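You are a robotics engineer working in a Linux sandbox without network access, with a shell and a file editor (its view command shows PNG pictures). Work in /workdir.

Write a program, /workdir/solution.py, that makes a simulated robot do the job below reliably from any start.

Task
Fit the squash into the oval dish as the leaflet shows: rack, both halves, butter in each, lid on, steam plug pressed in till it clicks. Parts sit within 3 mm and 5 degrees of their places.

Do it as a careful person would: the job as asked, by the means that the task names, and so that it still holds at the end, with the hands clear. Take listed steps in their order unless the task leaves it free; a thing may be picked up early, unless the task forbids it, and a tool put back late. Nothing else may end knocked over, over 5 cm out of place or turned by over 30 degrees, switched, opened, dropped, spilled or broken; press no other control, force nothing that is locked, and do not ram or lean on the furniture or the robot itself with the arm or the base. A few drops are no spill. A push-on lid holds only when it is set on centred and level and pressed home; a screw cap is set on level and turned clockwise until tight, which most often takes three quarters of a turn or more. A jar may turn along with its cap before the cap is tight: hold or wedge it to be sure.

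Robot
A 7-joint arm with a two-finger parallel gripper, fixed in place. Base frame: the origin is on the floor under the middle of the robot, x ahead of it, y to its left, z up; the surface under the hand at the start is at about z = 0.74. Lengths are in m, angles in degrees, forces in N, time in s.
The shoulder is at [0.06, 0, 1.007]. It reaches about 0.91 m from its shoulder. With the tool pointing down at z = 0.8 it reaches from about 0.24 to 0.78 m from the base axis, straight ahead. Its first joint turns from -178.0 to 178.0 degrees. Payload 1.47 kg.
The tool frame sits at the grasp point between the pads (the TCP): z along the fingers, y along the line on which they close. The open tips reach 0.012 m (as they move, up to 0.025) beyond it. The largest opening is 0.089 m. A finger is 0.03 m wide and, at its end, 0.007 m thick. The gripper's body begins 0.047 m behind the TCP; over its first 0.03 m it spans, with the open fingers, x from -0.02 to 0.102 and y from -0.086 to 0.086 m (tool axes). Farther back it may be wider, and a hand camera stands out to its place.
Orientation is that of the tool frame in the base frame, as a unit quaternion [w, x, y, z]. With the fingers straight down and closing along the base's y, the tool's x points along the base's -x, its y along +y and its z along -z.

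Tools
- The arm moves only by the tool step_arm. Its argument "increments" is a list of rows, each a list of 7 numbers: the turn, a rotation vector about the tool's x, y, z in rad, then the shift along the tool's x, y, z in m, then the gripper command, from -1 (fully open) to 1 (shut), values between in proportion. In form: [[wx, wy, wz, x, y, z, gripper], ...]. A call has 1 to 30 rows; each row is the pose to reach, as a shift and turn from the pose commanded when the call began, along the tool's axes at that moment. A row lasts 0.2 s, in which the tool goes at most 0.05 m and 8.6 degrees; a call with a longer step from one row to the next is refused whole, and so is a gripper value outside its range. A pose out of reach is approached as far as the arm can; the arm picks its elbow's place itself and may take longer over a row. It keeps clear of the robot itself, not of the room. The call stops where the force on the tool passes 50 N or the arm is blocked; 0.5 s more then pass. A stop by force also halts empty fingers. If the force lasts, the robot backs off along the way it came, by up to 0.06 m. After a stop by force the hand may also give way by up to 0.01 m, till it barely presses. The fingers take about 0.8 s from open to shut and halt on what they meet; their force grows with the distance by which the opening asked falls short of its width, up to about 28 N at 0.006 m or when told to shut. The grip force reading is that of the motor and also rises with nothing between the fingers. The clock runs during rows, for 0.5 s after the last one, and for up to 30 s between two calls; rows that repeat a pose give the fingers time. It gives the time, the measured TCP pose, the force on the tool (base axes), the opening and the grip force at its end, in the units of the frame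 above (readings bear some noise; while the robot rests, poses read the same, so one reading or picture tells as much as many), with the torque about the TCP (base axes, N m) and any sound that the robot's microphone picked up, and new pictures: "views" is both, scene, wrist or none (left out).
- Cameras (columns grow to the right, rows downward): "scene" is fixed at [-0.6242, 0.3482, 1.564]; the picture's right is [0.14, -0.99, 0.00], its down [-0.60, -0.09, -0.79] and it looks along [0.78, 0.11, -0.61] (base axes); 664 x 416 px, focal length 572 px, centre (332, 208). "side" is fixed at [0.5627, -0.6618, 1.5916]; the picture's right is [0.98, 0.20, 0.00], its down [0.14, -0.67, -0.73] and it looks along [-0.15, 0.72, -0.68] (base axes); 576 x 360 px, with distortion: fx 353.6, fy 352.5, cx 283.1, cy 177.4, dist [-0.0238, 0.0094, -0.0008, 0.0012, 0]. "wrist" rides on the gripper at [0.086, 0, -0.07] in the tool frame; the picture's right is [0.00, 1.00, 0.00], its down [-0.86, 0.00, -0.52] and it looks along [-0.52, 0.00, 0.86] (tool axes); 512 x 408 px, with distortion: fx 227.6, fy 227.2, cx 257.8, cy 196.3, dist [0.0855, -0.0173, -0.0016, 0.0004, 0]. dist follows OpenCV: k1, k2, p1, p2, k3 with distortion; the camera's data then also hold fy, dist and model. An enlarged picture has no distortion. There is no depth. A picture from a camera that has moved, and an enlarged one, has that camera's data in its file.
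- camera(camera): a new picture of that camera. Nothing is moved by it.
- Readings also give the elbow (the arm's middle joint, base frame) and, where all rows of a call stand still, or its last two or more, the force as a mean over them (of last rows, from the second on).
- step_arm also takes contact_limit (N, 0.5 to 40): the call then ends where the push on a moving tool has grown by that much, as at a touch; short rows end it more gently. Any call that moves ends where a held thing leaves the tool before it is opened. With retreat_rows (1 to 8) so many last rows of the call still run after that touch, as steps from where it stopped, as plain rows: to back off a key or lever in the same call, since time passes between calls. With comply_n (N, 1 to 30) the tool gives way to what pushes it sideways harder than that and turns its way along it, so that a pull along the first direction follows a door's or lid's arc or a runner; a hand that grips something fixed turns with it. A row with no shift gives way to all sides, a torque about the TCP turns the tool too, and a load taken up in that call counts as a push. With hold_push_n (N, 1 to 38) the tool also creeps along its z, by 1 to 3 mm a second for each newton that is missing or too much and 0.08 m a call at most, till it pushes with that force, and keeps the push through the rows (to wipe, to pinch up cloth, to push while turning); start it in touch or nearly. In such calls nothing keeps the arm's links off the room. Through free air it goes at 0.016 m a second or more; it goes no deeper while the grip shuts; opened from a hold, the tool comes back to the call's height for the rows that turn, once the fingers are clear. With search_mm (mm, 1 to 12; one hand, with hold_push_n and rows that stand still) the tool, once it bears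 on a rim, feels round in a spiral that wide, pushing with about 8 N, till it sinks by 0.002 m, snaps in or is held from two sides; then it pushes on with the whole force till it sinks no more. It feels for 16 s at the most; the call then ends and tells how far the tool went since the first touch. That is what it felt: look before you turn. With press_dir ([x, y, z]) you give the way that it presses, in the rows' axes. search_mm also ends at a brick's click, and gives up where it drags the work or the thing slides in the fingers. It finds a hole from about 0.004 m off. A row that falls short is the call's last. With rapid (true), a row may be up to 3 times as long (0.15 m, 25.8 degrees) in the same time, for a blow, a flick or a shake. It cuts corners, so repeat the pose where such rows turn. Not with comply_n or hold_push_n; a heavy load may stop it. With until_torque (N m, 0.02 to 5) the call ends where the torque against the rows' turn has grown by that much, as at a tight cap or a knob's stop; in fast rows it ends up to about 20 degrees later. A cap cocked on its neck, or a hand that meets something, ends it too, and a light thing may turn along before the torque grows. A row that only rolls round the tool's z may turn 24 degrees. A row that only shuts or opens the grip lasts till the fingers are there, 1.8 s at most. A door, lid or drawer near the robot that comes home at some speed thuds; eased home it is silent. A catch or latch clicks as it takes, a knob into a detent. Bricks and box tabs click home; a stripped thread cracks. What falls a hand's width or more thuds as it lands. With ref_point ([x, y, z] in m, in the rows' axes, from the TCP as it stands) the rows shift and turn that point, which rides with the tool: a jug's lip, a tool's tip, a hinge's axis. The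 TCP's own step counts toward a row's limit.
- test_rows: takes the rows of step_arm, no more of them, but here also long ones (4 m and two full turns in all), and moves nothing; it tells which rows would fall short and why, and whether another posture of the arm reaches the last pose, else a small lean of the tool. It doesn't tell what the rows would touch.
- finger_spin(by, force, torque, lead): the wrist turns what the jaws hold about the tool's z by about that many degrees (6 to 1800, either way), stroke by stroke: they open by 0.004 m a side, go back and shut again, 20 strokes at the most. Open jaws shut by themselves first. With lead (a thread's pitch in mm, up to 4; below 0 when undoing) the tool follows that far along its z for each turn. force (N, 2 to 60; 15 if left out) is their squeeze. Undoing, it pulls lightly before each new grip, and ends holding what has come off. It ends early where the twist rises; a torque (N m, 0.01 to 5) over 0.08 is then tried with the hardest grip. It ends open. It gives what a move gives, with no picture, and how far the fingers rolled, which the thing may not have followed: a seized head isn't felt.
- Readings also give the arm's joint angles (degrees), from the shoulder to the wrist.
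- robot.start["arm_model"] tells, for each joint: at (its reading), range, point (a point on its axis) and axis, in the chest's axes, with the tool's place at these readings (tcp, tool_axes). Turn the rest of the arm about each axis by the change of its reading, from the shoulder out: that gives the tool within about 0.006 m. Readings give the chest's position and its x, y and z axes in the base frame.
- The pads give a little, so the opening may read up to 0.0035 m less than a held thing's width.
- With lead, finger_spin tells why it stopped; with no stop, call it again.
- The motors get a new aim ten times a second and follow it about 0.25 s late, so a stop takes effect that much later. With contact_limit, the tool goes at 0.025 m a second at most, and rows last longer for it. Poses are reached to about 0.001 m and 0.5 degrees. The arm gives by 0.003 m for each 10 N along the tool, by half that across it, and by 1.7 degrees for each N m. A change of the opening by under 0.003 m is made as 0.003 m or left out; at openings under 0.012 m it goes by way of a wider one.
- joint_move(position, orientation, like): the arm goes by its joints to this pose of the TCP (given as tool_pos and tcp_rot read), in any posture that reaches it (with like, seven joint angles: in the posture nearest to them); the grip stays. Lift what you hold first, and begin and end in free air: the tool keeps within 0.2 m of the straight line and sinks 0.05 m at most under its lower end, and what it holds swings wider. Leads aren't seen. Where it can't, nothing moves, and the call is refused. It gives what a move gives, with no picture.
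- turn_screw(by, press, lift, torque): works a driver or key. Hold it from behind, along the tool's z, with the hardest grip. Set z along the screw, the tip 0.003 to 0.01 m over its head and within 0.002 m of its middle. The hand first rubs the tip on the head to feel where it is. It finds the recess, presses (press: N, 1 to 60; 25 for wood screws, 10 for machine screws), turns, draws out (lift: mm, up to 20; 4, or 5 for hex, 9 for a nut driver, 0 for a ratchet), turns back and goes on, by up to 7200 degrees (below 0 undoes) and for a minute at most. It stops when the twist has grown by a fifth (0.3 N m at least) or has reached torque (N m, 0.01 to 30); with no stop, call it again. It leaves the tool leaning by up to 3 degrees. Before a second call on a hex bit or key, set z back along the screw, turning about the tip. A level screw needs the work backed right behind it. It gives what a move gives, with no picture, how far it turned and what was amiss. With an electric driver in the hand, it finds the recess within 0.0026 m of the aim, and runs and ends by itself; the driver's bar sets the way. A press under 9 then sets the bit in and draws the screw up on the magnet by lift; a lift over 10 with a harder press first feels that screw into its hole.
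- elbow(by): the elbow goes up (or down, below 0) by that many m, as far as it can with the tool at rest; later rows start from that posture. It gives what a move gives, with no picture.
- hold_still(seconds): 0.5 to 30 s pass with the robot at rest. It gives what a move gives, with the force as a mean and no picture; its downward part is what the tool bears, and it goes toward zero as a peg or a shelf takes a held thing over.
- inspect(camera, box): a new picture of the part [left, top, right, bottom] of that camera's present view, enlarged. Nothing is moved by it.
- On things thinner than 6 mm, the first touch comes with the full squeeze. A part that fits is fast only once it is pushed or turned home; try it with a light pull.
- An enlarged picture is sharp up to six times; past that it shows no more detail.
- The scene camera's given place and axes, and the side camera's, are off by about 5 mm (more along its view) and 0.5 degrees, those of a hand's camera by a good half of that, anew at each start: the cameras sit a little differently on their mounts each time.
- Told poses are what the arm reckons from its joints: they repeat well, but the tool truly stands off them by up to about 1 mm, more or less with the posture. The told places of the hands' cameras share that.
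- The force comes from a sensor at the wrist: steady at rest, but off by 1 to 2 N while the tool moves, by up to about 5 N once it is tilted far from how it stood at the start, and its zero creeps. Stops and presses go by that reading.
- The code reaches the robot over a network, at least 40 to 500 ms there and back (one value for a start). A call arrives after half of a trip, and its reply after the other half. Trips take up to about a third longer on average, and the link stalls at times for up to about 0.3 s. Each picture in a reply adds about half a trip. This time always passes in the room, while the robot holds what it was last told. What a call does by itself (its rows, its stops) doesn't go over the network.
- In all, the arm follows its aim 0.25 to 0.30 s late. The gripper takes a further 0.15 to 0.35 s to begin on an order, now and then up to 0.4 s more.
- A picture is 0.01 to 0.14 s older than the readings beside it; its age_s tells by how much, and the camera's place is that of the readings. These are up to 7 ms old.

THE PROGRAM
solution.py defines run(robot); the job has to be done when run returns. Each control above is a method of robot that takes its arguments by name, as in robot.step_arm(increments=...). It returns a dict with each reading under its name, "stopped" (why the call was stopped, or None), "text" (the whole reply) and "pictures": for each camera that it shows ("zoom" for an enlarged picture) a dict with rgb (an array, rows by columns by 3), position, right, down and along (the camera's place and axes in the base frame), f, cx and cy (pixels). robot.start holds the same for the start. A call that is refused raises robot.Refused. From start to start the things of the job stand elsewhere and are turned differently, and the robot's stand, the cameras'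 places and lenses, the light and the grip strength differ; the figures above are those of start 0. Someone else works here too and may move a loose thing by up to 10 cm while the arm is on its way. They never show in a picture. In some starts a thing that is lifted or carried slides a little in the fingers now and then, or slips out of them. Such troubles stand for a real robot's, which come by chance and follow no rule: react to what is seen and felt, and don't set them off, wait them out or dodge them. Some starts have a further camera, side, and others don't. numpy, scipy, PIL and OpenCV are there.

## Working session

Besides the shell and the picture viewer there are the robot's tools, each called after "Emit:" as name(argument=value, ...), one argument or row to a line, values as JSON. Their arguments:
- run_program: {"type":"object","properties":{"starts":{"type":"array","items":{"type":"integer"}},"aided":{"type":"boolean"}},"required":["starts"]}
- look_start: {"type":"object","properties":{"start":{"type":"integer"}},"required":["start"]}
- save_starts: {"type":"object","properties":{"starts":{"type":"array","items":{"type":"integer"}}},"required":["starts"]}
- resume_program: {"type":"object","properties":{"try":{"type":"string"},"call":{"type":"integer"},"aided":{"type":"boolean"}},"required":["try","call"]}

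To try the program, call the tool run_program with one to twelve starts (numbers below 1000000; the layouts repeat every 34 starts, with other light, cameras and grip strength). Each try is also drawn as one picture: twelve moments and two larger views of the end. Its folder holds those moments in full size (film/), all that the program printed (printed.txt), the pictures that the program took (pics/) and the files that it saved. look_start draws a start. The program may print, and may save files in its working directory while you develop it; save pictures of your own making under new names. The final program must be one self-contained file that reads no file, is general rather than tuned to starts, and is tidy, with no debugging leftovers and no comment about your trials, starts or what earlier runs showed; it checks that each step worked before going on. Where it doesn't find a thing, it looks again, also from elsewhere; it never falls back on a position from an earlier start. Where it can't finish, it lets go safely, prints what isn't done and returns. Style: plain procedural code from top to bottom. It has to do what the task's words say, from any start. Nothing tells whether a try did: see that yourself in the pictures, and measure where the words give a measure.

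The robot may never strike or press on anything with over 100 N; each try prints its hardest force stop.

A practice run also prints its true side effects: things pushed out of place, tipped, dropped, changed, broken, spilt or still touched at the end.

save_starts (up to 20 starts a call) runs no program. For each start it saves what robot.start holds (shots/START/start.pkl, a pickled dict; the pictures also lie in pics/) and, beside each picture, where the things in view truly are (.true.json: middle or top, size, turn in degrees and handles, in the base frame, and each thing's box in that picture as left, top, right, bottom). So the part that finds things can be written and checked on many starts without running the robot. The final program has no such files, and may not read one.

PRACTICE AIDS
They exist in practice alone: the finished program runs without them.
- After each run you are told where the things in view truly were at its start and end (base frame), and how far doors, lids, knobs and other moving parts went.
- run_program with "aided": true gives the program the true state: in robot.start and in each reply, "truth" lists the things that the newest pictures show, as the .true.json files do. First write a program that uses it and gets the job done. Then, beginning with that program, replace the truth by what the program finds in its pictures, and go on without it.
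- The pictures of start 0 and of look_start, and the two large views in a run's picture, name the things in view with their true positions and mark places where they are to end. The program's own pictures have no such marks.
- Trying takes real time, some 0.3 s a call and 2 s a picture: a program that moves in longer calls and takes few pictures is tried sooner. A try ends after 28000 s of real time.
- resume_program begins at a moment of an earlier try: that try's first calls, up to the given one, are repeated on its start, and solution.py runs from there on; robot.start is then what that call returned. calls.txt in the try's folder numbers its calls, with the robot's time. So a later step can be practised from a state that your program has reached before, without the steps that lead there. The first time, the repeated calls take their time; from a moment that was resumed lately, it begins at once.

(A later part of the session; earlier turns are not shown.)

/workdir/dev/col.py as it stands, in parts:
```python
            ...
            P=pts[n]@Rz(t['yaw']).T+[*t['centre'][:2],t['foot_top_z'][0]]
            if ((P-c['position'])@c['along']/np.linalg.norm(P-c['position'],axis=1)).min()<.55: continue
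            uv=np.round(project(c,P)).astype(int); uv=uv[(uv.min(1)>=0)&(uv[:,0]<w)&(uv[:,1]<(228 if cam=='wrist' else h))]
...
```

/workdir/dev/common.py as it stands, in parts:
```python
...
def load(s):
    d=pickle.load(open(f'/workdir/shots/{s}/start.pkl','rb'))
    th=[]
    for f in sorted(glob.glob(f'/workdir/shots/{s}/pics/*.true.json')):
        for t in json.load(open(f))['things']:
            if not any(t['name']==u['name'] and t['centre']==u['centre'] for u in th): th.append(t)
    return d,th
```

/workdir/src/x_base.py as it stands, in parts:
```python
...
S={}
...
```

```bash
cd /workdir; cat > src/s1_shapes.py <<'E'
"""Fit the squash into the oval dish: rack, both halves, butter in each, lid, steam plug.

Every part is found by matching its known shape in the hand camera's pictures. It is measured
again between the open fingers, in the hand and after it is let go, and is handled anew where
it is not in its place. Poses are 4 x 4 matrices in the base frame; lengths are in m, angles
in degrees.
"""
import cv2
import numpy as np
from scipy.ndimage import gaussian_filter1d
from scipy.optimize import least_squares
from scipy.spatial import cKDTree
from scipy.spatial.transform import Rotation

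TABLE = 0.74
SHOULDER = np.array([0.06, 0.0, 1.007])
UP = np.array([0.0, 0.0, 1.0])


# ---------------------------------------------------------------- poses

def shift(x=0.0, y=0.0, z=0.0):
    pose = np.eye(4)
    pose[:3, 3] = x, y, z
    return pose


def turn(x=0.0, y=0.0, z=0.0):
    """The turn by a rotation vector."""
    pose = np.eye(4)
    pose[:3, :3] = cv2.Rodrigues(np.radians([x, y, z], dtype=float))[0]
    return pose


def turn_vector(pose):
    return Rotation.from_matrix(pose[:3, :3]).as_rotvec(degrees=True)


def moved_to(pose, point):
    return shift(*(point - pose[:3, 3])) @ pose


def nudged(pose, change):
    """The pose shifted by change[:3] and turned on the spot by change[3:], in base axes."""
    return moved_to(turn(*change[3:]) @ pose, pose[:3, 3] + change[:3])


def apply(pose, points):
    return np.asarray(points) @ pose[:3, :3].T + pose[:3, 3]


def between(first, second):
    """The second pose in the frame of the first."""
    return np.linalg.solve(first, second)


def distance(first, second):
    return np.linalg.norm(first[:3, 3] - second[:3, 3])


def angle(first, second):
    return np.linalg.norm(turn_vector(between(first, second)))


def swing(start, end):
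    """The rotation vector of the least turn from one unit direction to another."""
    axis = np.cross(start, end)
    length = np.linalg.norm(axis)
    return axis / max(length, 1e-9) * np.degrees(np.arctan2(length, start @ end))


def tilt(pose, axis=UP):
    return np.degrees(np.arccos(np.clip(pose[:3, 2] @ axis, -1, 1)))


def wrap(degrees):
    return (degrees + 180) % 360 - 180


def bearing(point):
    return np.degrees(np.arctan2(point[1] - SHOULDER[1], point[0] - SHOULDER[0]))


def outward(point):
    return turn(z=bearing(point))[:3, 0]


def on_table(degrees, radius):
    return np.append(SHOULDER[:2] + radius * turn(z=degrees)[:2, 0], TABLE)


def pointing_down(heading):
    """Fingers straight down, with the camera's side of the hand toward the heading."""
    return turn(z=heading) @ turn(x=180)


# ---------------------------------------------------------------- the parts

def oval(a, b, z, count=120, power=2.6):
    """Points round a superellipse that is given in mm."""
    around = np.arange(count) * 2 * np.pi / count
    x, y = np.cos(around), np.sin(around)
    scale = (abs(x) ** power + abs(y) ** power) ** (-1 / power)
    return np.column_stack([a * scale * x, b * scale * y, np.full(count, z)]) / 1000


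def lathe(profile, count=60):
    """Points on a round body whose profile is given as (radius, height) in mm."""
    return np.vstack([oval(r, r, z, count, 2) for r, z in profile])


def lattice(xs, ys, zs):
    return np.stack(np.meshgrid(xs, ys, zs), -1).reshape(-1, 3)


def on_leaflet(across, up):
    """Points on the leaflet's sloping face; across runs from -1 to 1, up from 0 to 1."""
    return lattice(across, up, [0]) @ np.array([[0.21, 0, 0], [0, 0.193, 0.265], [0, 0, 0]])


BOWL = [(19, 0), (27.5, 5), (34, 10), (38.5, 15), (42, 20), (44.8, 25), (47, 30), (50, 40),
        (51.1, 48.5), (49.7, 50)]
HOLLOW = [(35, 49), (33, 40), (30, 30), (22, 21), (10, 20)]
BUTTER = [(13, 0), (14, 1), (14, 17), (13, 18)]
KNOB = [(18, 48.5), (20, 50.5), (20, 58.5), (18, 60.5)]
PLUG_HEAD = [(11, 0), (11, 13), (9, 15)]
PLUG_STEM = [(4.5, -12), (6, -10.5), (6, 0)]
RING_OFFSET = 0.062
RACK_HOLES = np.array([apply(shift(x, 0, 0.011) @ turn(z=around), [radius, 0, 0])
                       for x in (-RING_OFFSET, RING_OFFSET)
                       for radius, first, step in ((0.016, 0, 60), (0.047, 18, 36))
                       for around in range(first, 360, step)])

# A part's frame lies at the middle of its foot, the plug's under its head.
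#   hulls: convex bodies whose outline is fitted     body: points that the hand keeps clear of
#   colour: hue, saturation and value ranges         level: the height of its widest outline
#   size: half its length                            rests: the ways it can lie on a surface
PARTS = {
    "dish": dict(
        hulls=[oval(143, 91, 74)], level=0.074, size=0.143, round=False, rests=[shift()],
        body=np.vstack([oval(129 + z / 12 + wall, 77 + z / 12 + wall, z, 160)
                        for z in (14, 34, 54, 64, 74) for wall in (0, 8)]),
        colour=[((-60, 300), (0, 0.19), (0.45, 1))]),
    "rack": dict(
        hulls=[np.vstack([oval(125.3, 73.3, 7), oval(125.3, 73.3, 11)])],
        level=0.011, size=0.125, round=False, rests=[shift()],
        body=np.vstack([oval(125, 73, 0), oval(125, 73, 11), oval(80, 40, 17),
                        lattice([-4, 4], [-15, -5, 5, 15], [30, 45, 60]) / 1000]),
        colour=[((80, 165), (0.14, 1), (0.06, 1))]),
    "half": dict(
        hulls=[lathe(BOWL)], level=0.046, size=0.051, round=True, rests=[shift()],
        body=lathe(BOWL[::2] + HOLLOW, 40),
        colour=[((27, 70), (0.36, 1), (0.16, 1))]),
    "butter": dict(
        hulls=[lathe(BUTTER)], level=0.009, size=0.015, round=True,
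        rests=[shift(), shift(z=0.014) @ turn(y=-90)], body=lathe(BUTTER, 16),
        colour=[((43, 85), (0.07, 0.46), (0.25, 1))]),
    "lid": dict(
        hulls=[lathe(KNOB)], level=0.055, size=0.021, round=False, rests=[shift()],
        body=np.vstack([oval(132, 80, 0), lathe(KNOB, 20)]
                       + [oval(143 * s, 91 * s, 10 + 24 * np.sqrt(1 - s * s), 80)
                          for s in (0.2, 0.4, 0.55, 0.7, 0.8, 0.9, 1)]),
        colour=[((-60, 300), (0, 0.24), (0, 0.45)), ((140, 300), (0, 0.6), (0, 0.22))]),
    "plug": dict(
        hulls=[lathe(PLUG_HEAD), lathe(PLUG_STEM)], level=0.003, size=0.015, round=True,
        rests=[shift(z=0.011) @ turn(y=-90), shift(z=0.015) @ turn(y=180)],
        body=lathe(PLUG_HEAD + PLUG_STEM, 12),
        colour=[((-25, 13), (0.42, 1), (0.08, 1))]),
    "leaflet": dict(
        body=on_leaflet(np.linspace(-1.03, 1.03, 36), np.linspace(0, 1.03, 28))),
}
TABLE_COLOUR = [((195, 230), (0.2, 0.75), (0.12, 1))]


def kind(name):
    return name.split()[0]


def part(name):
    return PARTS[kind(name)]


def likest(name, goal, pose):
    """Of the poses that equal the goal by the part's symmetry, the nearest to the pose."""
    if part(name)["round"]:
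        return moved_to(turn(*swing(pose[:3, 2], goal[:3, 2])) @ pose, goal[:3, 3])
    return min(goal, goal @ turn(z=180), key=lambda other: angle(other, pose))


def squared(name, pose):
    """A round part's pose spun about its axis: x up where it lies, x ahead where it stands."""
    if not part(name)["round"]:
        return pose
    x, y, _ = pose[2, :3] if 40 < tilt(pose) < 140 else pose[0, :3]
    return pose @ turn(z=np.degrees(np.arctan2(y, x)))


# ---------------------------------------------------------------- the hand and the arm

def tip_reach(gap):
    """How far the finger tips stand out beyond the TCP; they swing on 55 mm links."""
    return np.sqrt(0.055 ** 2 - (gap / 2 - 0.009) ** 2) - 0.0301


def hand_boxes(gap):
    """Low and high corners of boxes round half of the hand (y > 0), in the tool frame."""
    side, tip = gap / 2, tip_reach(gap)
    return np.array([
        [[-0.015, side, tip - 0.009], [0.015, side + 0.007, tip]],              # finger tip
        [[-0.016, side, tip - 0.045], [0.016, side + 0.012, tip - 0.009]],      # finger
        [[-0.016, side, tip - 0.075], [0.016, side + 0.022, tip - 0.043]],      # knuckle
        [[-0.010, side, -0.085], [0.010, 0.057 + 0.72 * side, tip - 0.05]],     # link
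        [[-0.034, 0, -0.100], [0.034, 0.055, -0.044]],                          # body
        [[-0.045, 0, -0.300], [0.045, 0.055, -0.100]],                          # flange
        [[-0.060, 0, -0.124], [0, 0.016, -0.080]],                              # socket
        [[0, 0, -0.125], [0.107, 0.018, -0.062]]])                              # camera


def arm_pose(model, joints):
    """The tool's pose at these joint angles, and each joint's axis and a point on it."""
    link, axes, points = shift(z=SHOULDER[2]), [], []
    for axis, point, change in zip(np.array(model["axis"]), np.array(model["point"]),
                                   joints - np.array(model["at"])):
        axes.append(link[:3, :3] @ axis)
        points.append(apply(link, point))
        link = link @ shift(*point) @ turn(*(axis * change)) @ shift(*-point)
    tool = shift(*model["tcp"])
    tool[:3, :3] = np.transpose(model["tool_axes"])
    return link @ tool, np.array(axes), np.array(points)


def lean_and_roll(tool):
    """The tool's lean from straight down, and its roll away from having the camera outward."""
    lean = swing(-UP, tool[:3, 2])
    upright = turn(*-lean) @ tool
    return lean, wrap(np.degrees(np.arctan2(upright[1, 0], upright[0, 0])) - bearing(tool[:3, 3]))


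def arm_joints(model, tool):
    """Elbow-up joint angles that reach the pose with some room to spare, or None."""
    tool = shift(*(0.01 * outward(tool[:3, 3]))) @ tool
    low, high = np.transpose(model["range"]) + [[10], [-10]]
    ease = np.array([1, 1, 0.1, 1, 1, 1, 1])
    joints = np.array([bearing(tool[:3, 3]), 10, 0, 100, 0, 70, -lean_and_roll(tool)[1]])
    for _ in range(30):
        now, axes, points = arm_pose(model, joints)
        miss = np.append(tool[:3, 3] - now[:3, 3],
                         0.3 * now[:3, :3] @ np.radians(turn_vector(between(now, tool))))
        if np.linalg.norm(miss) < 5e-4:
            return joints if abs(joints[2]) < 25 and abs(joints[6]) < 155 else None
        rates = np.hstack([np.cross(axes, now[:3, 3] - points), 0.3 * axes]).T
        step = np.degrees(ease * (rates.T @ np.linalg.solve(
            rates * ease @ rates.T + 1e-4 * np.eye(6), miss)))
        joints = np.clip(joints + step * min(1, 25 / abs(step).max()), low, high)
    return None


E
cat > src/s2_vision.py <<'E'
# ---------------------------------------------------------------- pictures

def camera_pose(picture):
    pose = shift(*picture["position"])
    axes = np.column_stack([picture["right"], picture["down"], picture["along"]])
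    pose[:3, :3] = Rotation.from_matrix(axes).as_matrix()
    return pose


def make_view(picture, correction):
    """A picture with its camera's corrected pose and a mask of what is hidden in it."""
    rgb = cv2.GaussianBlur(np.asarray(picture["rgb"], np.float32) / 255, (0, 0), 0.7)
    hsv = cv2.cvtColor(rgb, cv2.COLOR_RGB2HSV)
    hsv[..., 0] = (hsv[..., 0] + 60) % 360 - 60
    return dict(picture, rgb=rgb, hsv=hsv, pose=camera_pose(picture) @ correction,
                hidden=np.zeros(rgb.shape[:2], np.float32))


def project(view, points):
    """The pixels at which points show, and their depths."""
    local = (points - view["pose"][:3, 3]) @ view["pose"][:3, :3]
    depth = np.maximum(local[..., 2], 0.005)
    x, y = local[..., 0] / depth, local[..., 1] / depth
    k1, k2, p1, p2, _ = view.get("dist", np.zeros(5))
    r2 = np.minimum(x * x + y * y, 3)
    radial = 1 + k1 * r2 + k2 * r2 * r2 + 2 * p1 * y + 2 * p2 * x
    column = view["cx"] - 0.5 + view["f"] * (x * radial + p2 * r2)
    row = view["cy"] - 0.5 + view.get("fy", view["f"]) * (y * radial + p1 * r2)
    return np.stack([column, row], -1), depth


def sample(image, pixels, outside=0.0):
    """An image's values at an array (rows, columns, 2) of pixels."""
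    return cv2.remap(image, np.clip(pixels, -9, 9999).astype(np.float32), None, cv2.INTER_LINEAR,
                     borderValue=outside)


def coloured(view, colour):
    mask = np.zeros(view["hidden"].shape, np.float32)
    for ranges in colour:
        low, high = np.transpose(ranges)
        mask[cv2.inRange(view["hsv"], low - 1e-3, high + 1e-3) > 0] = 1
    return mask


def hide(view, points):
    """Mark the pixels that a convex body covers as hidden."""
    hull = cv2.convexHull(np.int32(np.clip(project(view, points)[0], -9999, 9999)))
    cv2.fillConvexPoly(view["hidden"], hull, 1)
    cv2.polylines(view["hidden"], [hull], True, 1, int(view["f"] / 60) + 1)


def hide_hand(view, tool, gap):
    for box in hand_boxes(gap)[:5]:
        for side in (-1, 1):
            hide(view, apply(tool, lattice(*box.T) * [1, side, 1]))


def evidence(view, colour):
    """1 where the picture has the colour, -1 where it has not and 0 where it is hidden."""
    return (2 * coloured(view, colour) - 1) * (1 - view["hidden"])


def plane_pixels(view, frame, cells, cell):
    """The pixels of a square grid in the frame's x-y plane, so many cells to each side."""
    steps = np.arange(-cells, cells + 1) * cell
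    pixels = project(view, apply(frame, lattice(steps, steps, [0])))[0]
    return pixels.reshape(len(steps), len(steps), 2)


# ---------------------------------------------------------------- finding parts in pictures

def footprint(name, lie, cell):
    """A template of the part from above: positive within its outline, negative round it."""
    cells = int(1.5 * part(name)["size"] / cell) + 2
    inside = np.zeros((2 * cells + 1, 2 * cells + 1), np.float32)
    for hull in part(name)["hulls"]:
        flat = ((hull - UP * part(name)["level"]) @ lie[:2, :3].T) / cell * 0.97 + cells
        cv2.fillConvexPoly(inside, cv2.convexHull(np.int32(np.round(flat * 16))), 1, shift=4)
    band = cv2.dilate(inside, cv2.getStructuringElement(cv2.MORPH_ELLIPSE, (9, 9))) - inside
    return (inside / inside.sum() - band / band.sum()) / 2


def guesses(view, name, near, radius):
    """Rough poses at which the part's colour has its footprint, on a level through near."""
    shape = part(name)
    cell = min(shape["size"] / 9, 0.006)
    cells = int((radius + 1.5 * shape["size"]) / cell)
    seen = evidence(view, shape["colour"])
    found = []
    for rest in shape["rests"]:
        middle = UP * shape["level"]
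        plane = shift(*near) @ shift(z=apply(rest, middle)[2])
        above = sample(seen, plane_pixels(view, plane, cells, cell))
        if 10 < tilt(rest) < 170:
            lies = [turn(z=yaw) @ rest for yaw in range(0, 360, 20)]
        elif name in ("dish", "rack"):
            lies = [turn(z=yaw) for yaw in range(0, 180, 10)]
        else:
            lies = [rest]
        scores = np.array([cv2.filter2D(above, -1, footprint(name, lie, cell),
                                        borderType=cv2.BORDER_CONSTANT) for lie in lies])
        best = scores.max(0)
        for _ in range(4):
            _, score, _, (column, row) = cv2.minMaxLoc(best)
            if score < 0.42:
                break
            point = apply(plane, [(column - cells) * cell, (row - cells) * cell, 0])
            found.append(moved_to(lies[scores[:, row, column].argmax()], point) @ shift(*-middle))
            cv2.circle(best, (column, row), int(1.3 * shape["size"] / cell), 0, -1)
    return found


def outline(view, name, pose, count=100):
    """Points of the part (in its frame) that make its outline, and their normals in the picture."""
    hulls = part(name)["hulls"]
    pixels = [project(view, apply(pose, hull))[0].astype(np.float32) for hull in hulls]
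    points, normals = [], []
    for hull, own in zip(hulls, pixels):
        order = cv2.convexHull(own, returnPoints=False)[:, 0]
        order = np.append(order, order[0])
        sides = np.diff(own[order], axis=0)
        lengths = np.linalg.norm(sides, axis=1) + 1e-6
        place = np.interp((np.arange(count) + 0.5) / count * lengths.sum(),
                          np.append(0, lengths.cumsum()), np.arange(len(order)))
        side, share = place.astype(int), (place % 1)[:, None]
        on_hull = hull[order[side]] * (1 - share) + hull[order[side + 1]] * share
        free = np.ones(count, bool)
        for other in pixels:
            if other is not own:
                cover = cv2.convexHull(other)
                free &= [cv2.pointPolygonTest(cover, tuple(pixel), True) < -1
                         for pixel in project(view, apply(pose, on_hull))[0]]
        points.append(on_hull[free])
        normals.append((sides[side, ::-1] * [1, -1] / lengths[side, None])[free])
    return np.vstack(points), np.vstack(normals)


def match_edges(view, mask, name, pose, span):
    """Look up to span to either side of the outline for the edge where the part's colour ends."""
    points, normals = outline(view, name, pose)
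    pixels, depth = project(view, apply(pose, points))
    width = int(np.clip(span * view["f"] / np.median(depth), 2, 120))
    offsets = np.arange(-width - 4, width + 5)
    lines = pixels[:, None] + offsets[:, None] * normals[:, None]
    slope = np.linalg.norm(gaussian_filter1d(sample(view["rgb"], lines), 0.9, 1, order=1), axis=2)
    own = gaussian_filter1d(sample(mask, lines), 1.0, 1)
    hidden = gaussian_filter1d(sample(view["hidden"], lines, 1), 1.0, 1) > 0.03
    inner, outer = np.roll(own, 3, 1), np.roll(own, -3, 1)
    score = np.sqrt(slope) * (0.15 + inner * (1.2 - outer)) * np.exp(-0.5 * (offsets / width) ** 2)
    peak = (slope >= np.roll(slope, 1, 1)) & (slope >= np.roll(slope, -1, 1)) & (slope > 0.008)
    score *= peak & ~hidden & (abs(offsets) <= width)
    visible = ~hidden[:, width + 4]
    rows = np.flatnonzero(visible & (score.max(1) > 0.025))
    best = score[rows].argmax(1)
    before, at, after = (slope[rows, best + step] for step in (-1, 0, 1))
    offset = offsets[best] + 0.5 * (after - before) / (2 * at - before - after + 1e-9)
    return dict(points=points[rows], normals=normals[rows], own=inner[rows, best] > 0.4,
                pixels=pixels[rows] + offset[:, None] * normals[rows],
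                expected=max(visible.sum(), 0.3 * len(points)))


def edge_misses(view, edges, pose):
    """How far the matched edges lie from the outline at this pose, in m at the part."""
    pixels, depth = project(view, apply(pose, edges["points"]))
    return ((pixels - edges["pixels"]) * edges["normals"]).sum(1) * depth / view["f"]


def fit(view, name, start, span=0.008, rise=0.0003, lean=0.1):
    """Fit the part's outline to the picture; gives the pose and the share of it that fits.

    The edges may be up to span off; rise and lean say how unsure its height and its tilt are.
    """
    mask = coloured(view, part(name)["colour"])
    middle = shift(z=part(name)["level"])
    doubt = np.array([0.02, 0.02, rise, lean, lean, 1 if name == "lid" else 20])
    grain = max(0.0003, 0.4 * distance(view["pose"], start) / view["f"])

    def posed(change):
        return nudged(start @ middle, change * doubt) @ np.linalg.inv(middle)

    change = np.zeros(6)
    for width in (span, span, span / 2, span / 4, 3 * grain):
        edges = match_edges(view, mask, name, posed(change), max(width, 3 * grain))
        if len(edges["points"]) < 12:
            return start, 0.0
        for _ in range(4):
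            miss = edge_misses(view, edges, posed(change))
            rates = np.column_stack([(edge_misses(view, edges, posed(change + step)) - miss) / 1e-3
                                     for step in 1e-3 * np.eye(6)])
            weight = 0.2 / grain ** 2 / (1 + (miss / max(width / 2, 1.5 * grain)) ** 2) ** 2
            change -= np.linalg.solve(rates.T * weight @ rates + np.eye(6),
                                      rates.T * weight @ miss + change)
    fitting = abs(edge_misses(view, edges, posed(change))) < 2.5 * grain
    return posed(change), (fitting * (0.6 + 0.4 * edges["own"])).sum() / edges["expected"]


def fit_glass(view, pose, span):
    """Turn the lid about its knob until its rim and flange lie on lines in the picture.

    Gives the pose and how much that turn stands out from the other turns.
    """
    yaws = np.arange(-90, 90, 0.5)
    score = np.zeros(len(yaws))
    grey = view["rgb"].mean(2)
    for a, b, z in ((142, 90, 8), (129, 77, 0)):
        bands = np.array([oval(a + out, b + out, z, 240) for out in np.arange(-2.4, 2.5, 0.8)])
        for index, yaw in enumerate(yaws):
            pixels = project(view, apply(pose @ turn(z=yaw), bands))[0]
            shown = sample(view["hidden"], pixels, 1).max(0) == 0
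            steps = np.clip(np.diff(sample(grey, pixels), axis=0), -0.02, 0.02) * shown
            lines = abs(gaussian_filter1d(steps, 5, 1, mode="wrap"))
            score[index] += lines.mean(0).sum() / max(shown.sum(), 60)
    score = gaussian_filter1d(score, 1.5, mode="wrap")
    best = (score * (abs(yaws) <= span)).argmax()
    return pose @ turn(z=yaws[best]), score[best] / (np.median(score) + 1e-9)


def sightings(view, name, near, radius):
    """The poses within radius of near at which the picture shows the part, the surest first."""
    span = min(0.4 * part(name)["size"], 0.015)
    fits = [fit(view, name, guess, span, 0.01, 2) for guess in guesses(view, name, near, radius)]
    found = []
    for pose, share in sorted(fits, key=lambda result: -result[1]):
        if share < 0.6 or any(distance(pose, other) < 0.025 for other in found):
            continue
        if name == "lid":
            pose, contrast = fit_glass(view, pose, 90)
            if contrast < 1.3:
                continue
        found.append(pose)
    return found


def match_holes(view, rack):
    """Those of the rack's holes that show as dark spots: their places on it and their pixels."""
    cell, cells = 0.0004, 300
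    plate = rack @ shift(z=RACK_HOLES[0, 2])
    pixels = plane_pixels(view, plate, cells, cell)
    green = np.uint8(255 * sample(view["rgb"][..., 1] * (1 - view["hidden"]), pixels))
    dark = np.uint8(green < 0.6 * cv2.medianBlur(green, 41))
    _, _, boxes, middles = cv2.connectedComponentsWithStats(dark)
    holes, spots = [], []
    for (_, _, width, height, area), middle in zip(boxes, (middles - cells) * cell):
        away = np.linalg.norm(RACK_HOLES[:, :2] - middle, axis=1)
        if (18e-6 < area * cell ** 2 < 42e-6 and max(width, height) * cell < 0.0085
                and away.min() < 0.003):
            holes.append(RACK_HOLES[away.argmin()])
            spots.append(np.append(middle, 0))
    return np.reshape(holes, (-1, 3)), project(view, apply(plate, np.reshape(spots, (-1, 3))))[0]


def fit_mount(shots, rack):
    """The correction of the hand camera's pose with which all views of the rack's holes agree.

    Gives the correction, the rack's pose and the typical miss in pixels.
    """
    def poses(values):
        x, y, yaw = values[6:]
        return (nudged(shift(), values[:6] * [0.003, 0.003, 0.005, 0.3, 0.3, 0.3]),
                nudged(rack, np.array([0.01 * x, 0.01 * y, 0, 0, 0, 2 * yaw])))

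    def misses(values):
        correction, pose = poses(values)
        return np.concatenate([0.7 * values] + [
            (project(dict(view, pose=camera_pose(view) @ correction), apply(pose, holes))[0]
             - spots).ravel() for view, holes, spots in shots])

    result = least_squares(misses, np.zeros(9), loss="soft_l1")
    return *poses(result.x), np.median(abs(result.fun[9:]))


def fit_leaflet(views, ahead):
    """The leaflet's pose: its face hides the table top, which shows before and beside it."""
    face = np.vstack([on_leaflet(np.linspace(-0.95, 0.95, 10), [0.03, 0.12]),
                      on_leaflet([-0.95, -0.5, 0, 0.5, 0.95], [0.25, 0.4, 0.6, 0.9])])
    beside = np.vstack([lattice(np.linspace(-0.2, 0.2, 10), [-0.008, -0.03], [0]),
                        on_leaflet([-1.15, -1.05, 1.05, 1.15], [0.02, 0.08, 0.15, 0.25, 0.4])])
    points = np.vstack([face, beside])
    weights = np.append(np.full(len(face), -1 / len(face)), np.full(len(beside), 1 / len(beside)))
    maps = [evidence(view, TABLE_COLOUR) for view in views]
    best = shift(*on_table(ahead, 0.8)) @ turn(z=ahead - 90)
    for cells, cell, yaws in ((16, 0.02, range(-36, 37, 6)), (6, 0.004, range(-6, 7))):
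        steps = np.arange(-cells, cells + 1) * cell
        places = lattice(steps, steps, [0])
        scores = np.array([
            sum(sample(seen, project(view, apply(best @ turn(z=yaw), points) + places[:, None])[0])
                @ weights for view, seen in zip(views, maps)) for yaw in yaws])
        yaw, place = np.unravel_index(scores.argmax(), scores.shape)
        best = shift(*places[place]) @ best @ turn(z=yaws[yaw])
    return best, scores.max()


E
cat > dev/t1.py <<'E'
import sys,time,pickle; sys.path.insert(0,'/workdir')
exec(open('src/s1_shapes.py').read()+open('src/s2_vision.py').read())
np.set_printoptions(suppress=True,precision=1,linewidth=200)
k=np.load('/tmp/corr4.npy'); C=nudged(shift(),np.r_[k[:3],np.degrees(k[3:])])
def show(T): return '%s yaw %.1f tilt %.1f'%(T[:3,3]*1e3,np.degrees(np.arctan2(*(T[1::-1,0] if tilt(T)<45 else -T[1::-1,2]))),tilt(T))
def V(l):
    v=make_view(l['pic'],C); hide_hand(v,l['T'],l['gap']); return v
if __name__=='__main__':
    L=pickle.load(open('runs/004_start4/log.pkl','rb'))
    for i,name,p in((1,'rack',(.6,0)),(2,'rack',(.6,0)),(2,'half',(.5,.1)),(6,'half',(.5,.1)),(7,'half',(.5,.1)),(9,'dish',(.4,.4)),(10,'dish',(.4,.4)),(10,'butter',(.2,.4)),(14,'butter',(.2,.4)),(15,'butter',(.2,.4)),(10,'plug',(.2,.3)),(18,'plug',(.2,.3)),(19,'plug',(.2,.3)),(21,'lid',(.1,.6)),(22,'lid',(.1,.6)),(24,'lid',(.1,.6))):
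        v=V(L[i-1]); t=time.time(); S=sightings(v,name,np.r_[p,.74],.2); t=time.time()-t
        print(i,name,'%.2fs'%t,[(show(T),'%.2f'%fit(v,name,T,.003)[1]) for T in S],'%.2f'%fit_glass(v,S[0],90)[1] if name=='lid' and S else '')
E
python3 dev/t1.py
```

```text
1 rack 0.05s [('[626.4  10.1 740.3] yaw 60.2 tilt 0.1', '1.00')] 
2 rack 0.04s [('[626.6  10.  740.5] yaw 60.1 tilt 0.1', '1.00')] 
2 half 0.03s [('[445.7 108.2 741.8] yaw 1.9 tilt 2.0', '0.99'), ('[549.7 186.4 741.8] yaw -14.6 tilt 1.5', '0.91')] 
6 half 0.01s [('[443.8 111.  741.1] yaw 3.1 tilt 0.3', '0.92')] 
7 half 0.02s [('[442.  110.5 739.2] yaw -0.7 tilt 2.0', '0.89')] 
9 dish 0.04s [('[378.7 366.2 739.9] yaw 24.4 tilt 0.1', '1.00')] 
10 dish 0.04s [('[378.8 365.8 739.8] yaw 24.5 tilt 0.2', '0.99')] 
10 butter 0.21s [('[167.6 450.5 741.5] yaw 1.1 tilt 0.1', '1.00'), ('[144.3 405.3 740.5] yaw -2.7 tilt 0.2', '0.87')] 
14 butter 0.15s [('[169.3 450.6 743. ] yaw 0.9 tilt 0.1', '1.00'), ('[147.1 405.4 742.7] yaw -0.8 tilt 0.8', '1.00')] 
15 butter 0.13s [('[146.9 405.8 743.5] yaw -2.9 tilt 0.0', '1.00')] 
10 plug 0.15s [('[129.9 295.3 745.4] yaw -172.9 tilt 90.0', '0.76')] 
18 plug 0.13s [('[142.6 298.2 749.2] yaw 7.7 tilt 89.7', '0.99')] 
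19 plug 0.13s [('[142.7 298.5 750.5] yaw 7.8 tilt 90.0', '1.00')] 
21 lid 0.13s [('[ 69.3 650.4 737.9] yaw -39.5 tilt 0.0', '0.89')] 8.94
22 lid 0.14s [('[ 69.6 648.7 736.1] yaw -41.0 tilt 0.1', '0.89')] 6.37
24 lid 0.14s [('[ 71.3 650.  736.3] yaw -39.5 tilt 0.5', '0.87')] 8.67
```

```bash
cd /workdir && ls -la . src dev runs && cat src/s1_shapes.py
```

```text
.:
total 44
drwxr-xr-x  8 agent agent 4096 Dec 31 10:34 .
drwxr-xr-x 22 root  root  4096 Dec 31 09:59 ..
drwxr-xr-x  2 agent agent 4096 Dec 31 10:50 dev
drwxr-xr-x  2 agent agent 4096 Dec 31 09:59 pics
drwxr-xr-x  7 agent agent 4096 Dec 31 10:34 runs
drwxr-xr-x 42 agent agent 4096 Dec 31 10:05 shots
-rw-r--r--  1 agent agent 5112 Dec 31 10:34 solution.py
drwxr-xr-x  2 agent agent 4096 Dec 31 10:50 src
drwxr-xr-x  3 agent agent 4096 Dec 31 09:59 start0

dev:
total 36
drwxr-xr-x 2 agent agent 4096 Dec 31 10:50 .
drwxr-xr-x 8 agent agent 4096 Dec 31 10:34 ..
-rw-r--r-- 1 agent agent 1899 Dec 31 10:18 cal1.py
-rw-r--r-- 1 agent agent 2224 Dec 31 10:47 col.py
-rw-r--r-- 1 agent agent  368 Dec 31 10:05 common.py
-rw-r--r-- 1 agent agent 1484 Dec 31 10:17 geo.py
-rw-r--r-- 1 agent agent  374 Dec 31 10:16 logm.py
-rw-r--r-- 1 agent agent  758 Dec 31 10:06 mont.py
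-rw-r--r-- 1 agent agent 1127 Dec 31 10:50 t1.py

runs:
total 28
drwxr-xr-x 7 agent agent 4096 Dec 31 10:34 .
drwxr-xr-x 8 agent agent 4096 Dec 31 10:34 ..
drwxr-xr-x 4 agent agent 4096 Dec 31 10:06 003_start6
drwxr-xr-x 4 agent agent 4096 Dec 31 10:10 004_start4
drwxr-xr-x 4 agent agent 4096 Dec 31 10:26 005_start4
drwxr-xr-x 4 agent agent 4096 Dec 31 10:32 006_start4
drwxr-xr-x 4 agent agent 4096 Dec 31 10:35 007_start9

src:
total 56
drwxr-xr-x 2 agent agent  4096 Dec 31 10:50 .
drwxr-xr-x 8 agent agent  4096 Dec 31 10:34 ..
-rw-r--r-- 1 agent agent  1314 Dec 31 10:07 e1.py
-rw-r--r-- 1 agent agent  3831 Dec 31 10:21 e2.py
-rw-r--r-- 1 agent agent   656 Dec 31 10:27 e3.py
-rw-r--r-- 1 agent agent   453 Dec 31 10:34 e4.py
-rw-r--r-- 1 agent agent 10331 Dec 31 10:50 s1_shapes.py
-rw-r--r-- 1 agent agent 14261 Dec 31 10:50 s2_vision.py
-rw-r--r-- 1 agent agent  4023 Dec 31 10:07 x_base.py
"""Fit the squash into the oval dish: rack, both halves, butter in each, lid, steam plug.

Every part is found by matching its known shape in the hand camera's pictures. It is measured
again between the open fingers, in the hand and after it is let go, and is handled anew where
it is not in its place. Poses are 4 x 4 matrices in the base frame; lengths are in m, angles
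in degrees.
"""
import cv2
import numpy as np
from scipy.ndimage import gaussian_filter1d
from scipy.optimize import least_squares
from scipy.spatial import cKDTree
from scipy.spatial.transform import Rotation

TABLE = 0.74
SHOULDER = np.array([0.06, 0.0, 1.007])
UP = np.array([0.0, 0.0, 1.0])


# ---------------------------------------------------------------- poses

def shift(x=0.0, y=0.0, z=0.0):
    pose = np.eye(4)
    pose[:3, 3] = x, y, z
    return pose


def turn(x=0.0, y=0.0, z=0.0):
    """The turn by a rotation vector."""
    pose = np.eye(4)
    pose[:3, :3] = cv2.Rodrigues(np.radians([x, y, z], dtype=float))[0]
    return pose


def turn_vector(pose):
    return Rotation.from_matrix(pose[:3, :3]).as_rotvec(degrees=True)


def moved_to(pose, point):
    return shift(*(point - pose[:3, 3])) @ pose


def nudged(pose, change):
    """The pose shifted by change[:3] and turned on the spot by change[3:], in base axes."""
    return moved_to(turn(*change[3:]) @ pose, pose[:3, 3] + change[:3])


def apply(pose, points):
    return np.asarray(points) @ pose[:3, :3].T + pose[:3, 3]


def between(first, second):
    """The second pose in the frame of the first."""
    return np.linalg.solve(first, second)


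def distance(first, second):
    return np.linalg.norm(first[:3, 3] - second[:3, 3])


def angle(first, second):
    return np.linalg.norm(turn_vector(between(first, second)))


def swing(start, end):
    """The rotation vector of the least turn from one unit direction to another."""
    axis = np.cross(start, end)
    length = np.linalg.norm(axis)
    return axis / max(length, 1e-9) * np.degrees(np.arctan2(length, start @ end))


def tilt(pose, axis=UP):
    return np.degrees(np.arccos(np.clip(pose[:3, 2] @ axis, -1, 1)))


def wrap(degrees):
    return (degrees + 180) % 360 - 180


def bearing(point):
    return np.degrees(np.arctan2(point[1] - SHOULDER[1], point[0] - SHOULDER[0]))


def outward(point):
    return turn(z=bearing(point))[:3, 0]


def on_table(degrees, radius):
    return np.append(SHOULDER[:2] + radius * turn(z=degrees)[:2, 0], TABLE)


def pointing_down(heading):
    """Fingers straight down, with the camera's side of the hand toward the heading."""
    return turn(z=heading) @ turn(x=180)


# ---------------------------------------------------------------- the parts

def oval(a, b, z, count=120, power=2.6):
    """Points round a superellipse that is given in mm."""
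    around = np.arange(count) * 2 * np.pi / count
    x, y = np.cos(around), np.sin(around)
    scale = (abs(x) ** power + abs(y) ** power) ** (-1 / power)
    return np.column_stack([a * scale * x, b * scale * y, np.full(count, z)]) / 1000


def lathe(profile, count=60):
    """Points on a round body whose profile is given as (radius, height) in mm."""
    return np.vstack([oval(r, r, z, count, 2) for r, z in profile])


def lattice(xs, ys, zs):
    return np.stack(np.meshgrid(xs, ys, zs), -1).reshape(-1, 3)


def on_leaflet(across, up):
    """Points on the leaflet's sloping face; across runs from -1 to 1, up from 0 to 1."""
    return lattice(across, up, [0]) @ np.array([[0.21, 0, 0], [0, 0.193, 0.265], [0, 0, 0]])


BOWL = [(19, 0), (27.5, 5), (34, 10), (38.5, 15), (42, 20), (44.8, 25), (47, 30), (50, 40),
        (51.1, 48.5), (49.7, 50)]
HOLLOW = [(35, 49), (33, 40), (30, 30), (22, 21), (10, 20)]
BUTTER = [(13, 0), (14, 1), (14, 17), (13, 18)]
KNOB = [(18, 48.5), (20, 50.5), (20, 58.5), (18, 60.5)]
PLUG_HEAD = [(11, 0), (11, 13), (9, 15)]
PLUG_STEM = [(4.5, -12), (6, -10.5), (6, 0)]
RING_OFFSET = 0.062
RACK_HOLES = np.array([apply(shift(x, 0, 0.011) @ turn(z=around), [radius, 0, 0])
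                       for x in (-RING_OFFSET, RING_OFFSET)
                       for radius, first, step in ((0.016, 0, 60), (0.047, 18, 36))
                       for around in range(first, 360, step)])

# A part's frame lies at the middle of its foot, the plug's under its head.
#   hulls: convex bodies whose outline is fitted     body: points that the hand keeps clear of
#   colour: hue, saturation and value ranges         level: the height of its widest outline
#   size: half its length                            rests: the ways it can lie on a surface
PARTS = {
    "dish": dict(
        hulls=[oval(143, 91, 74)], level=0.074, size=0.143, round=False, rests=[shift()],
        body=np.vstack([oval(129 + z / 12 + wall, 77 + z / 12 + wall, z, 160)
                        for z in (14, 34, 54, 64, 74) for wall in (0, 8)]),
        colour=[((-60, 300), (0, 0.19), (0.45, 1))]),
    "rack": dict(
        hulls=[np.vstack([oval(125.3, 73.3, 7), oval(125.3, 73.3, 11)])],
        level=0.011, size=0.125, round=False, rests=[shift()],
        body=np.vstack([oval(125, 73, 0), oval(125, 73, 11), oval(80, 40, 17),
                        lattice([-4, 4], [-15, -5, 5, 15], [30, 45, 60]) / 1000]),
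        colour=[((80, 165), (0.14, 1), (0.06, 1))]),
    "half": dict(
        hulls=[lathe(BOWL)], level=0.046, size=0.051, round=True, rests=[shift()],
        body=lathe(BOWL[::2] + HOLLOW, 40),
        colour=[((27, 70), (0.36, 1), (0.16, 1))]),
    "butter": dict(
        hulls=[lathe(BUTTER)], level=0.009, size=0.015, round=True,
        rests=[shift(), shift(z=0.014) @ turn(y=-90)], body=lathe(BUTTER, 16),
        colour=[((43, 85), (0.07, 0.46), (0.25, 1))]),
    "lid": dict(
        hulls=[lathe(KNOB)], level=0.055, size=0.021, round=False, rests=[shift()],
        body=np.vstack([oval(132, 80, 0), lathe(KNOB, 20)]
                       + [oval(143 * s, 91 * s, 10 + 24 * np.sqrt(1 - s * s), 80)
                          for s in (0.2, 0.4, 0.55, 0.7, 0.8, 0.9, 1)]),
        colour=[((-60, 300), (0, 0.24), (0, 0.45)), ((140, 300), (0, 0.6), (0, 0.22))]),
    "plug": dict(
        hulls=[lathe(PLUG_HEAD), lathe(PLUG_STEM)], level=0.003, size=0.015, round=True,
        rests=[shift(z=0.011) @ turn(y=-90), shift(z=0.015) @ turn(y=180)],
        body=lathe(PLUG_HEAD + PLUG_STEM, 12),
        colour=[((-25, 13), (0.42, 1), (0.08, 1))]),
    "leaflet": dict(
        body=on_leaflet(np.linspace(-1.03, 1.03, 36), np.linspace(0, 1.03, 28))),
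}
TABLE_COLOUR = [((195, 230), (0.2, 0.75), (0.12, 1))]


def kind(name):
    return name.split()[0]


def part(name):
    return PARTS[kind(name)]


def likest(name, goal, pose):
    """Of the poses that equal the goal by the part's symmetry, the nearest to the pose."""
    if part(name)["round"]:
        return moved_to(turn(*swing(pose[:3, 2], goal[:3, 2])) @ pose, goal[:3, 3])
    return min(goal, goal @ turn(z=180), key=lambda other: angle(other, pose))


def squared(name, pose):
    """A round part's pose spun about its axis: x up where it lies, x ahead where it stands."""
    if not part(name)["round"]:
        return pose
    x, y, _ = pose[2, :3] if 40 < tilt(pose) < 140 else pose[0, :3]
    return pose @ turn(z=np.degrees(np.arctan2(y, x)))


# ---------------------------------------------------------------- the hand and the arm

def tip_reach(gap):
    """How far the finger tips stand out beyond the TCP; they swing on 55 mm links."""
    return np.sqrt(0.055 ** 2 - (gap / 2 - 0.009) ** 2) - 0.0301


def hand_boxes(gap):
    """Low and high corners of boxes round half of the hand (y > 0), in the tool frame."""
    side, tip = gap / 2, tip_reach(gap)
    return np.array([
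        [[-0.015, side, tip - 0.009], [0.015, side + 0.007, tip]],              # finger tip
        [[-0.016, side, tip - 0.045], [0.016, side + 0.012, tip - 0.009]],      # finger
        [[-0.016, side, tip - 0.075], [0.016, side + 0.022, tip - 0.043]],      # knuckle
        [[-0.010, side, -0.085], [0.010, 0.057 + 0.72 * side, tip - 0.05]],     # link
        [[-0.034, 0, -0.100], [0.034, 0.055, -0.044]],                          # body
        [[-0.045, 0, -0.300], [0.045, 0.055, -0.100]],                          # flange
        [[-0.060, 0, -0.124], [0, 0.016, -0.080]],                              # socket
        [[0, 0, -0.125], [0.107, 0.018, -0.062]]])                              # camera


def arm_pose(model, joints):
    """The tool's pose at these joint angles, and each joint's axis and a point on it."""
    link, axes, points = shift(z=SHOULDER[2]), [], []
    for axis, point, change in zip(np.array(model["axis"]), np.array(model["point"]),
                                   joints - np.array(model["at"])):
        axes.append(link[:3, :3] @ axis)
        points.append(apply(link, point))
        link = link @ shift(*point) @ turn(*(axis * change)) @ shift(*-point)
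    tool = shift(*model["tcp"])
    tool[:3, :3] = np.transpose(model["tool_axes"])
    return link @ tool, np.array(axes), np.array(points)


def lean_and_roll(tool):
    """The tool's lean from straight down, and its roll away from having the camera outward."""
    lean = swing(-UP, tool[:3, 2])
    upright = turn(*-lean) @ tool
    return lean, wrap(np.degrees(np.arctan2(upright[1, 0], upright[0, 0])) - bearing(tool[:3, 3]))


def arm_joints(model, tool):
    """Elbow-up joint angles that reach the pose with some room to spare, or None."""
    tool = shift(*(0.01 * outward(tool[:3, 3]))) @ tool
    low, high = np.transpose(model["range"]) + [[10], [-10]]
    ease = np.array([1, 1, 0.1, 1, 1, 1, 1])
    joints = np.array([bearing(tool[:3, 3]), 10, 0, 100, 0, 70, -lean_and_roll(tool)[1]])
    for _ in range(30):
        now, axes, points = arm_pose(model, joints)
        miss = np.append(tool[:3, 3] - now[:3, 3],
                         0.3 * now[:3, :3] @ np.radians(turn_vector(between(now, tool))))
        if np.linalg.norm(miss) < 5e-4:
            return joints if abs(joints[2]) < 25 and abs(joints[6]) < 155 else None
        rates = np.hstack([np.cross(axes, now[:3, 3] - points), 0.3 * axes]).T
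        step = np.degrees(ease * (rates.T @ np.linalg.solve(
            rates * ease @ rates.T + 1e-4 * np.eye(6), miss)))
        joints = np.clip(joints + step * min(1, 25 / abs(step).max()), low, high)
    return None
```

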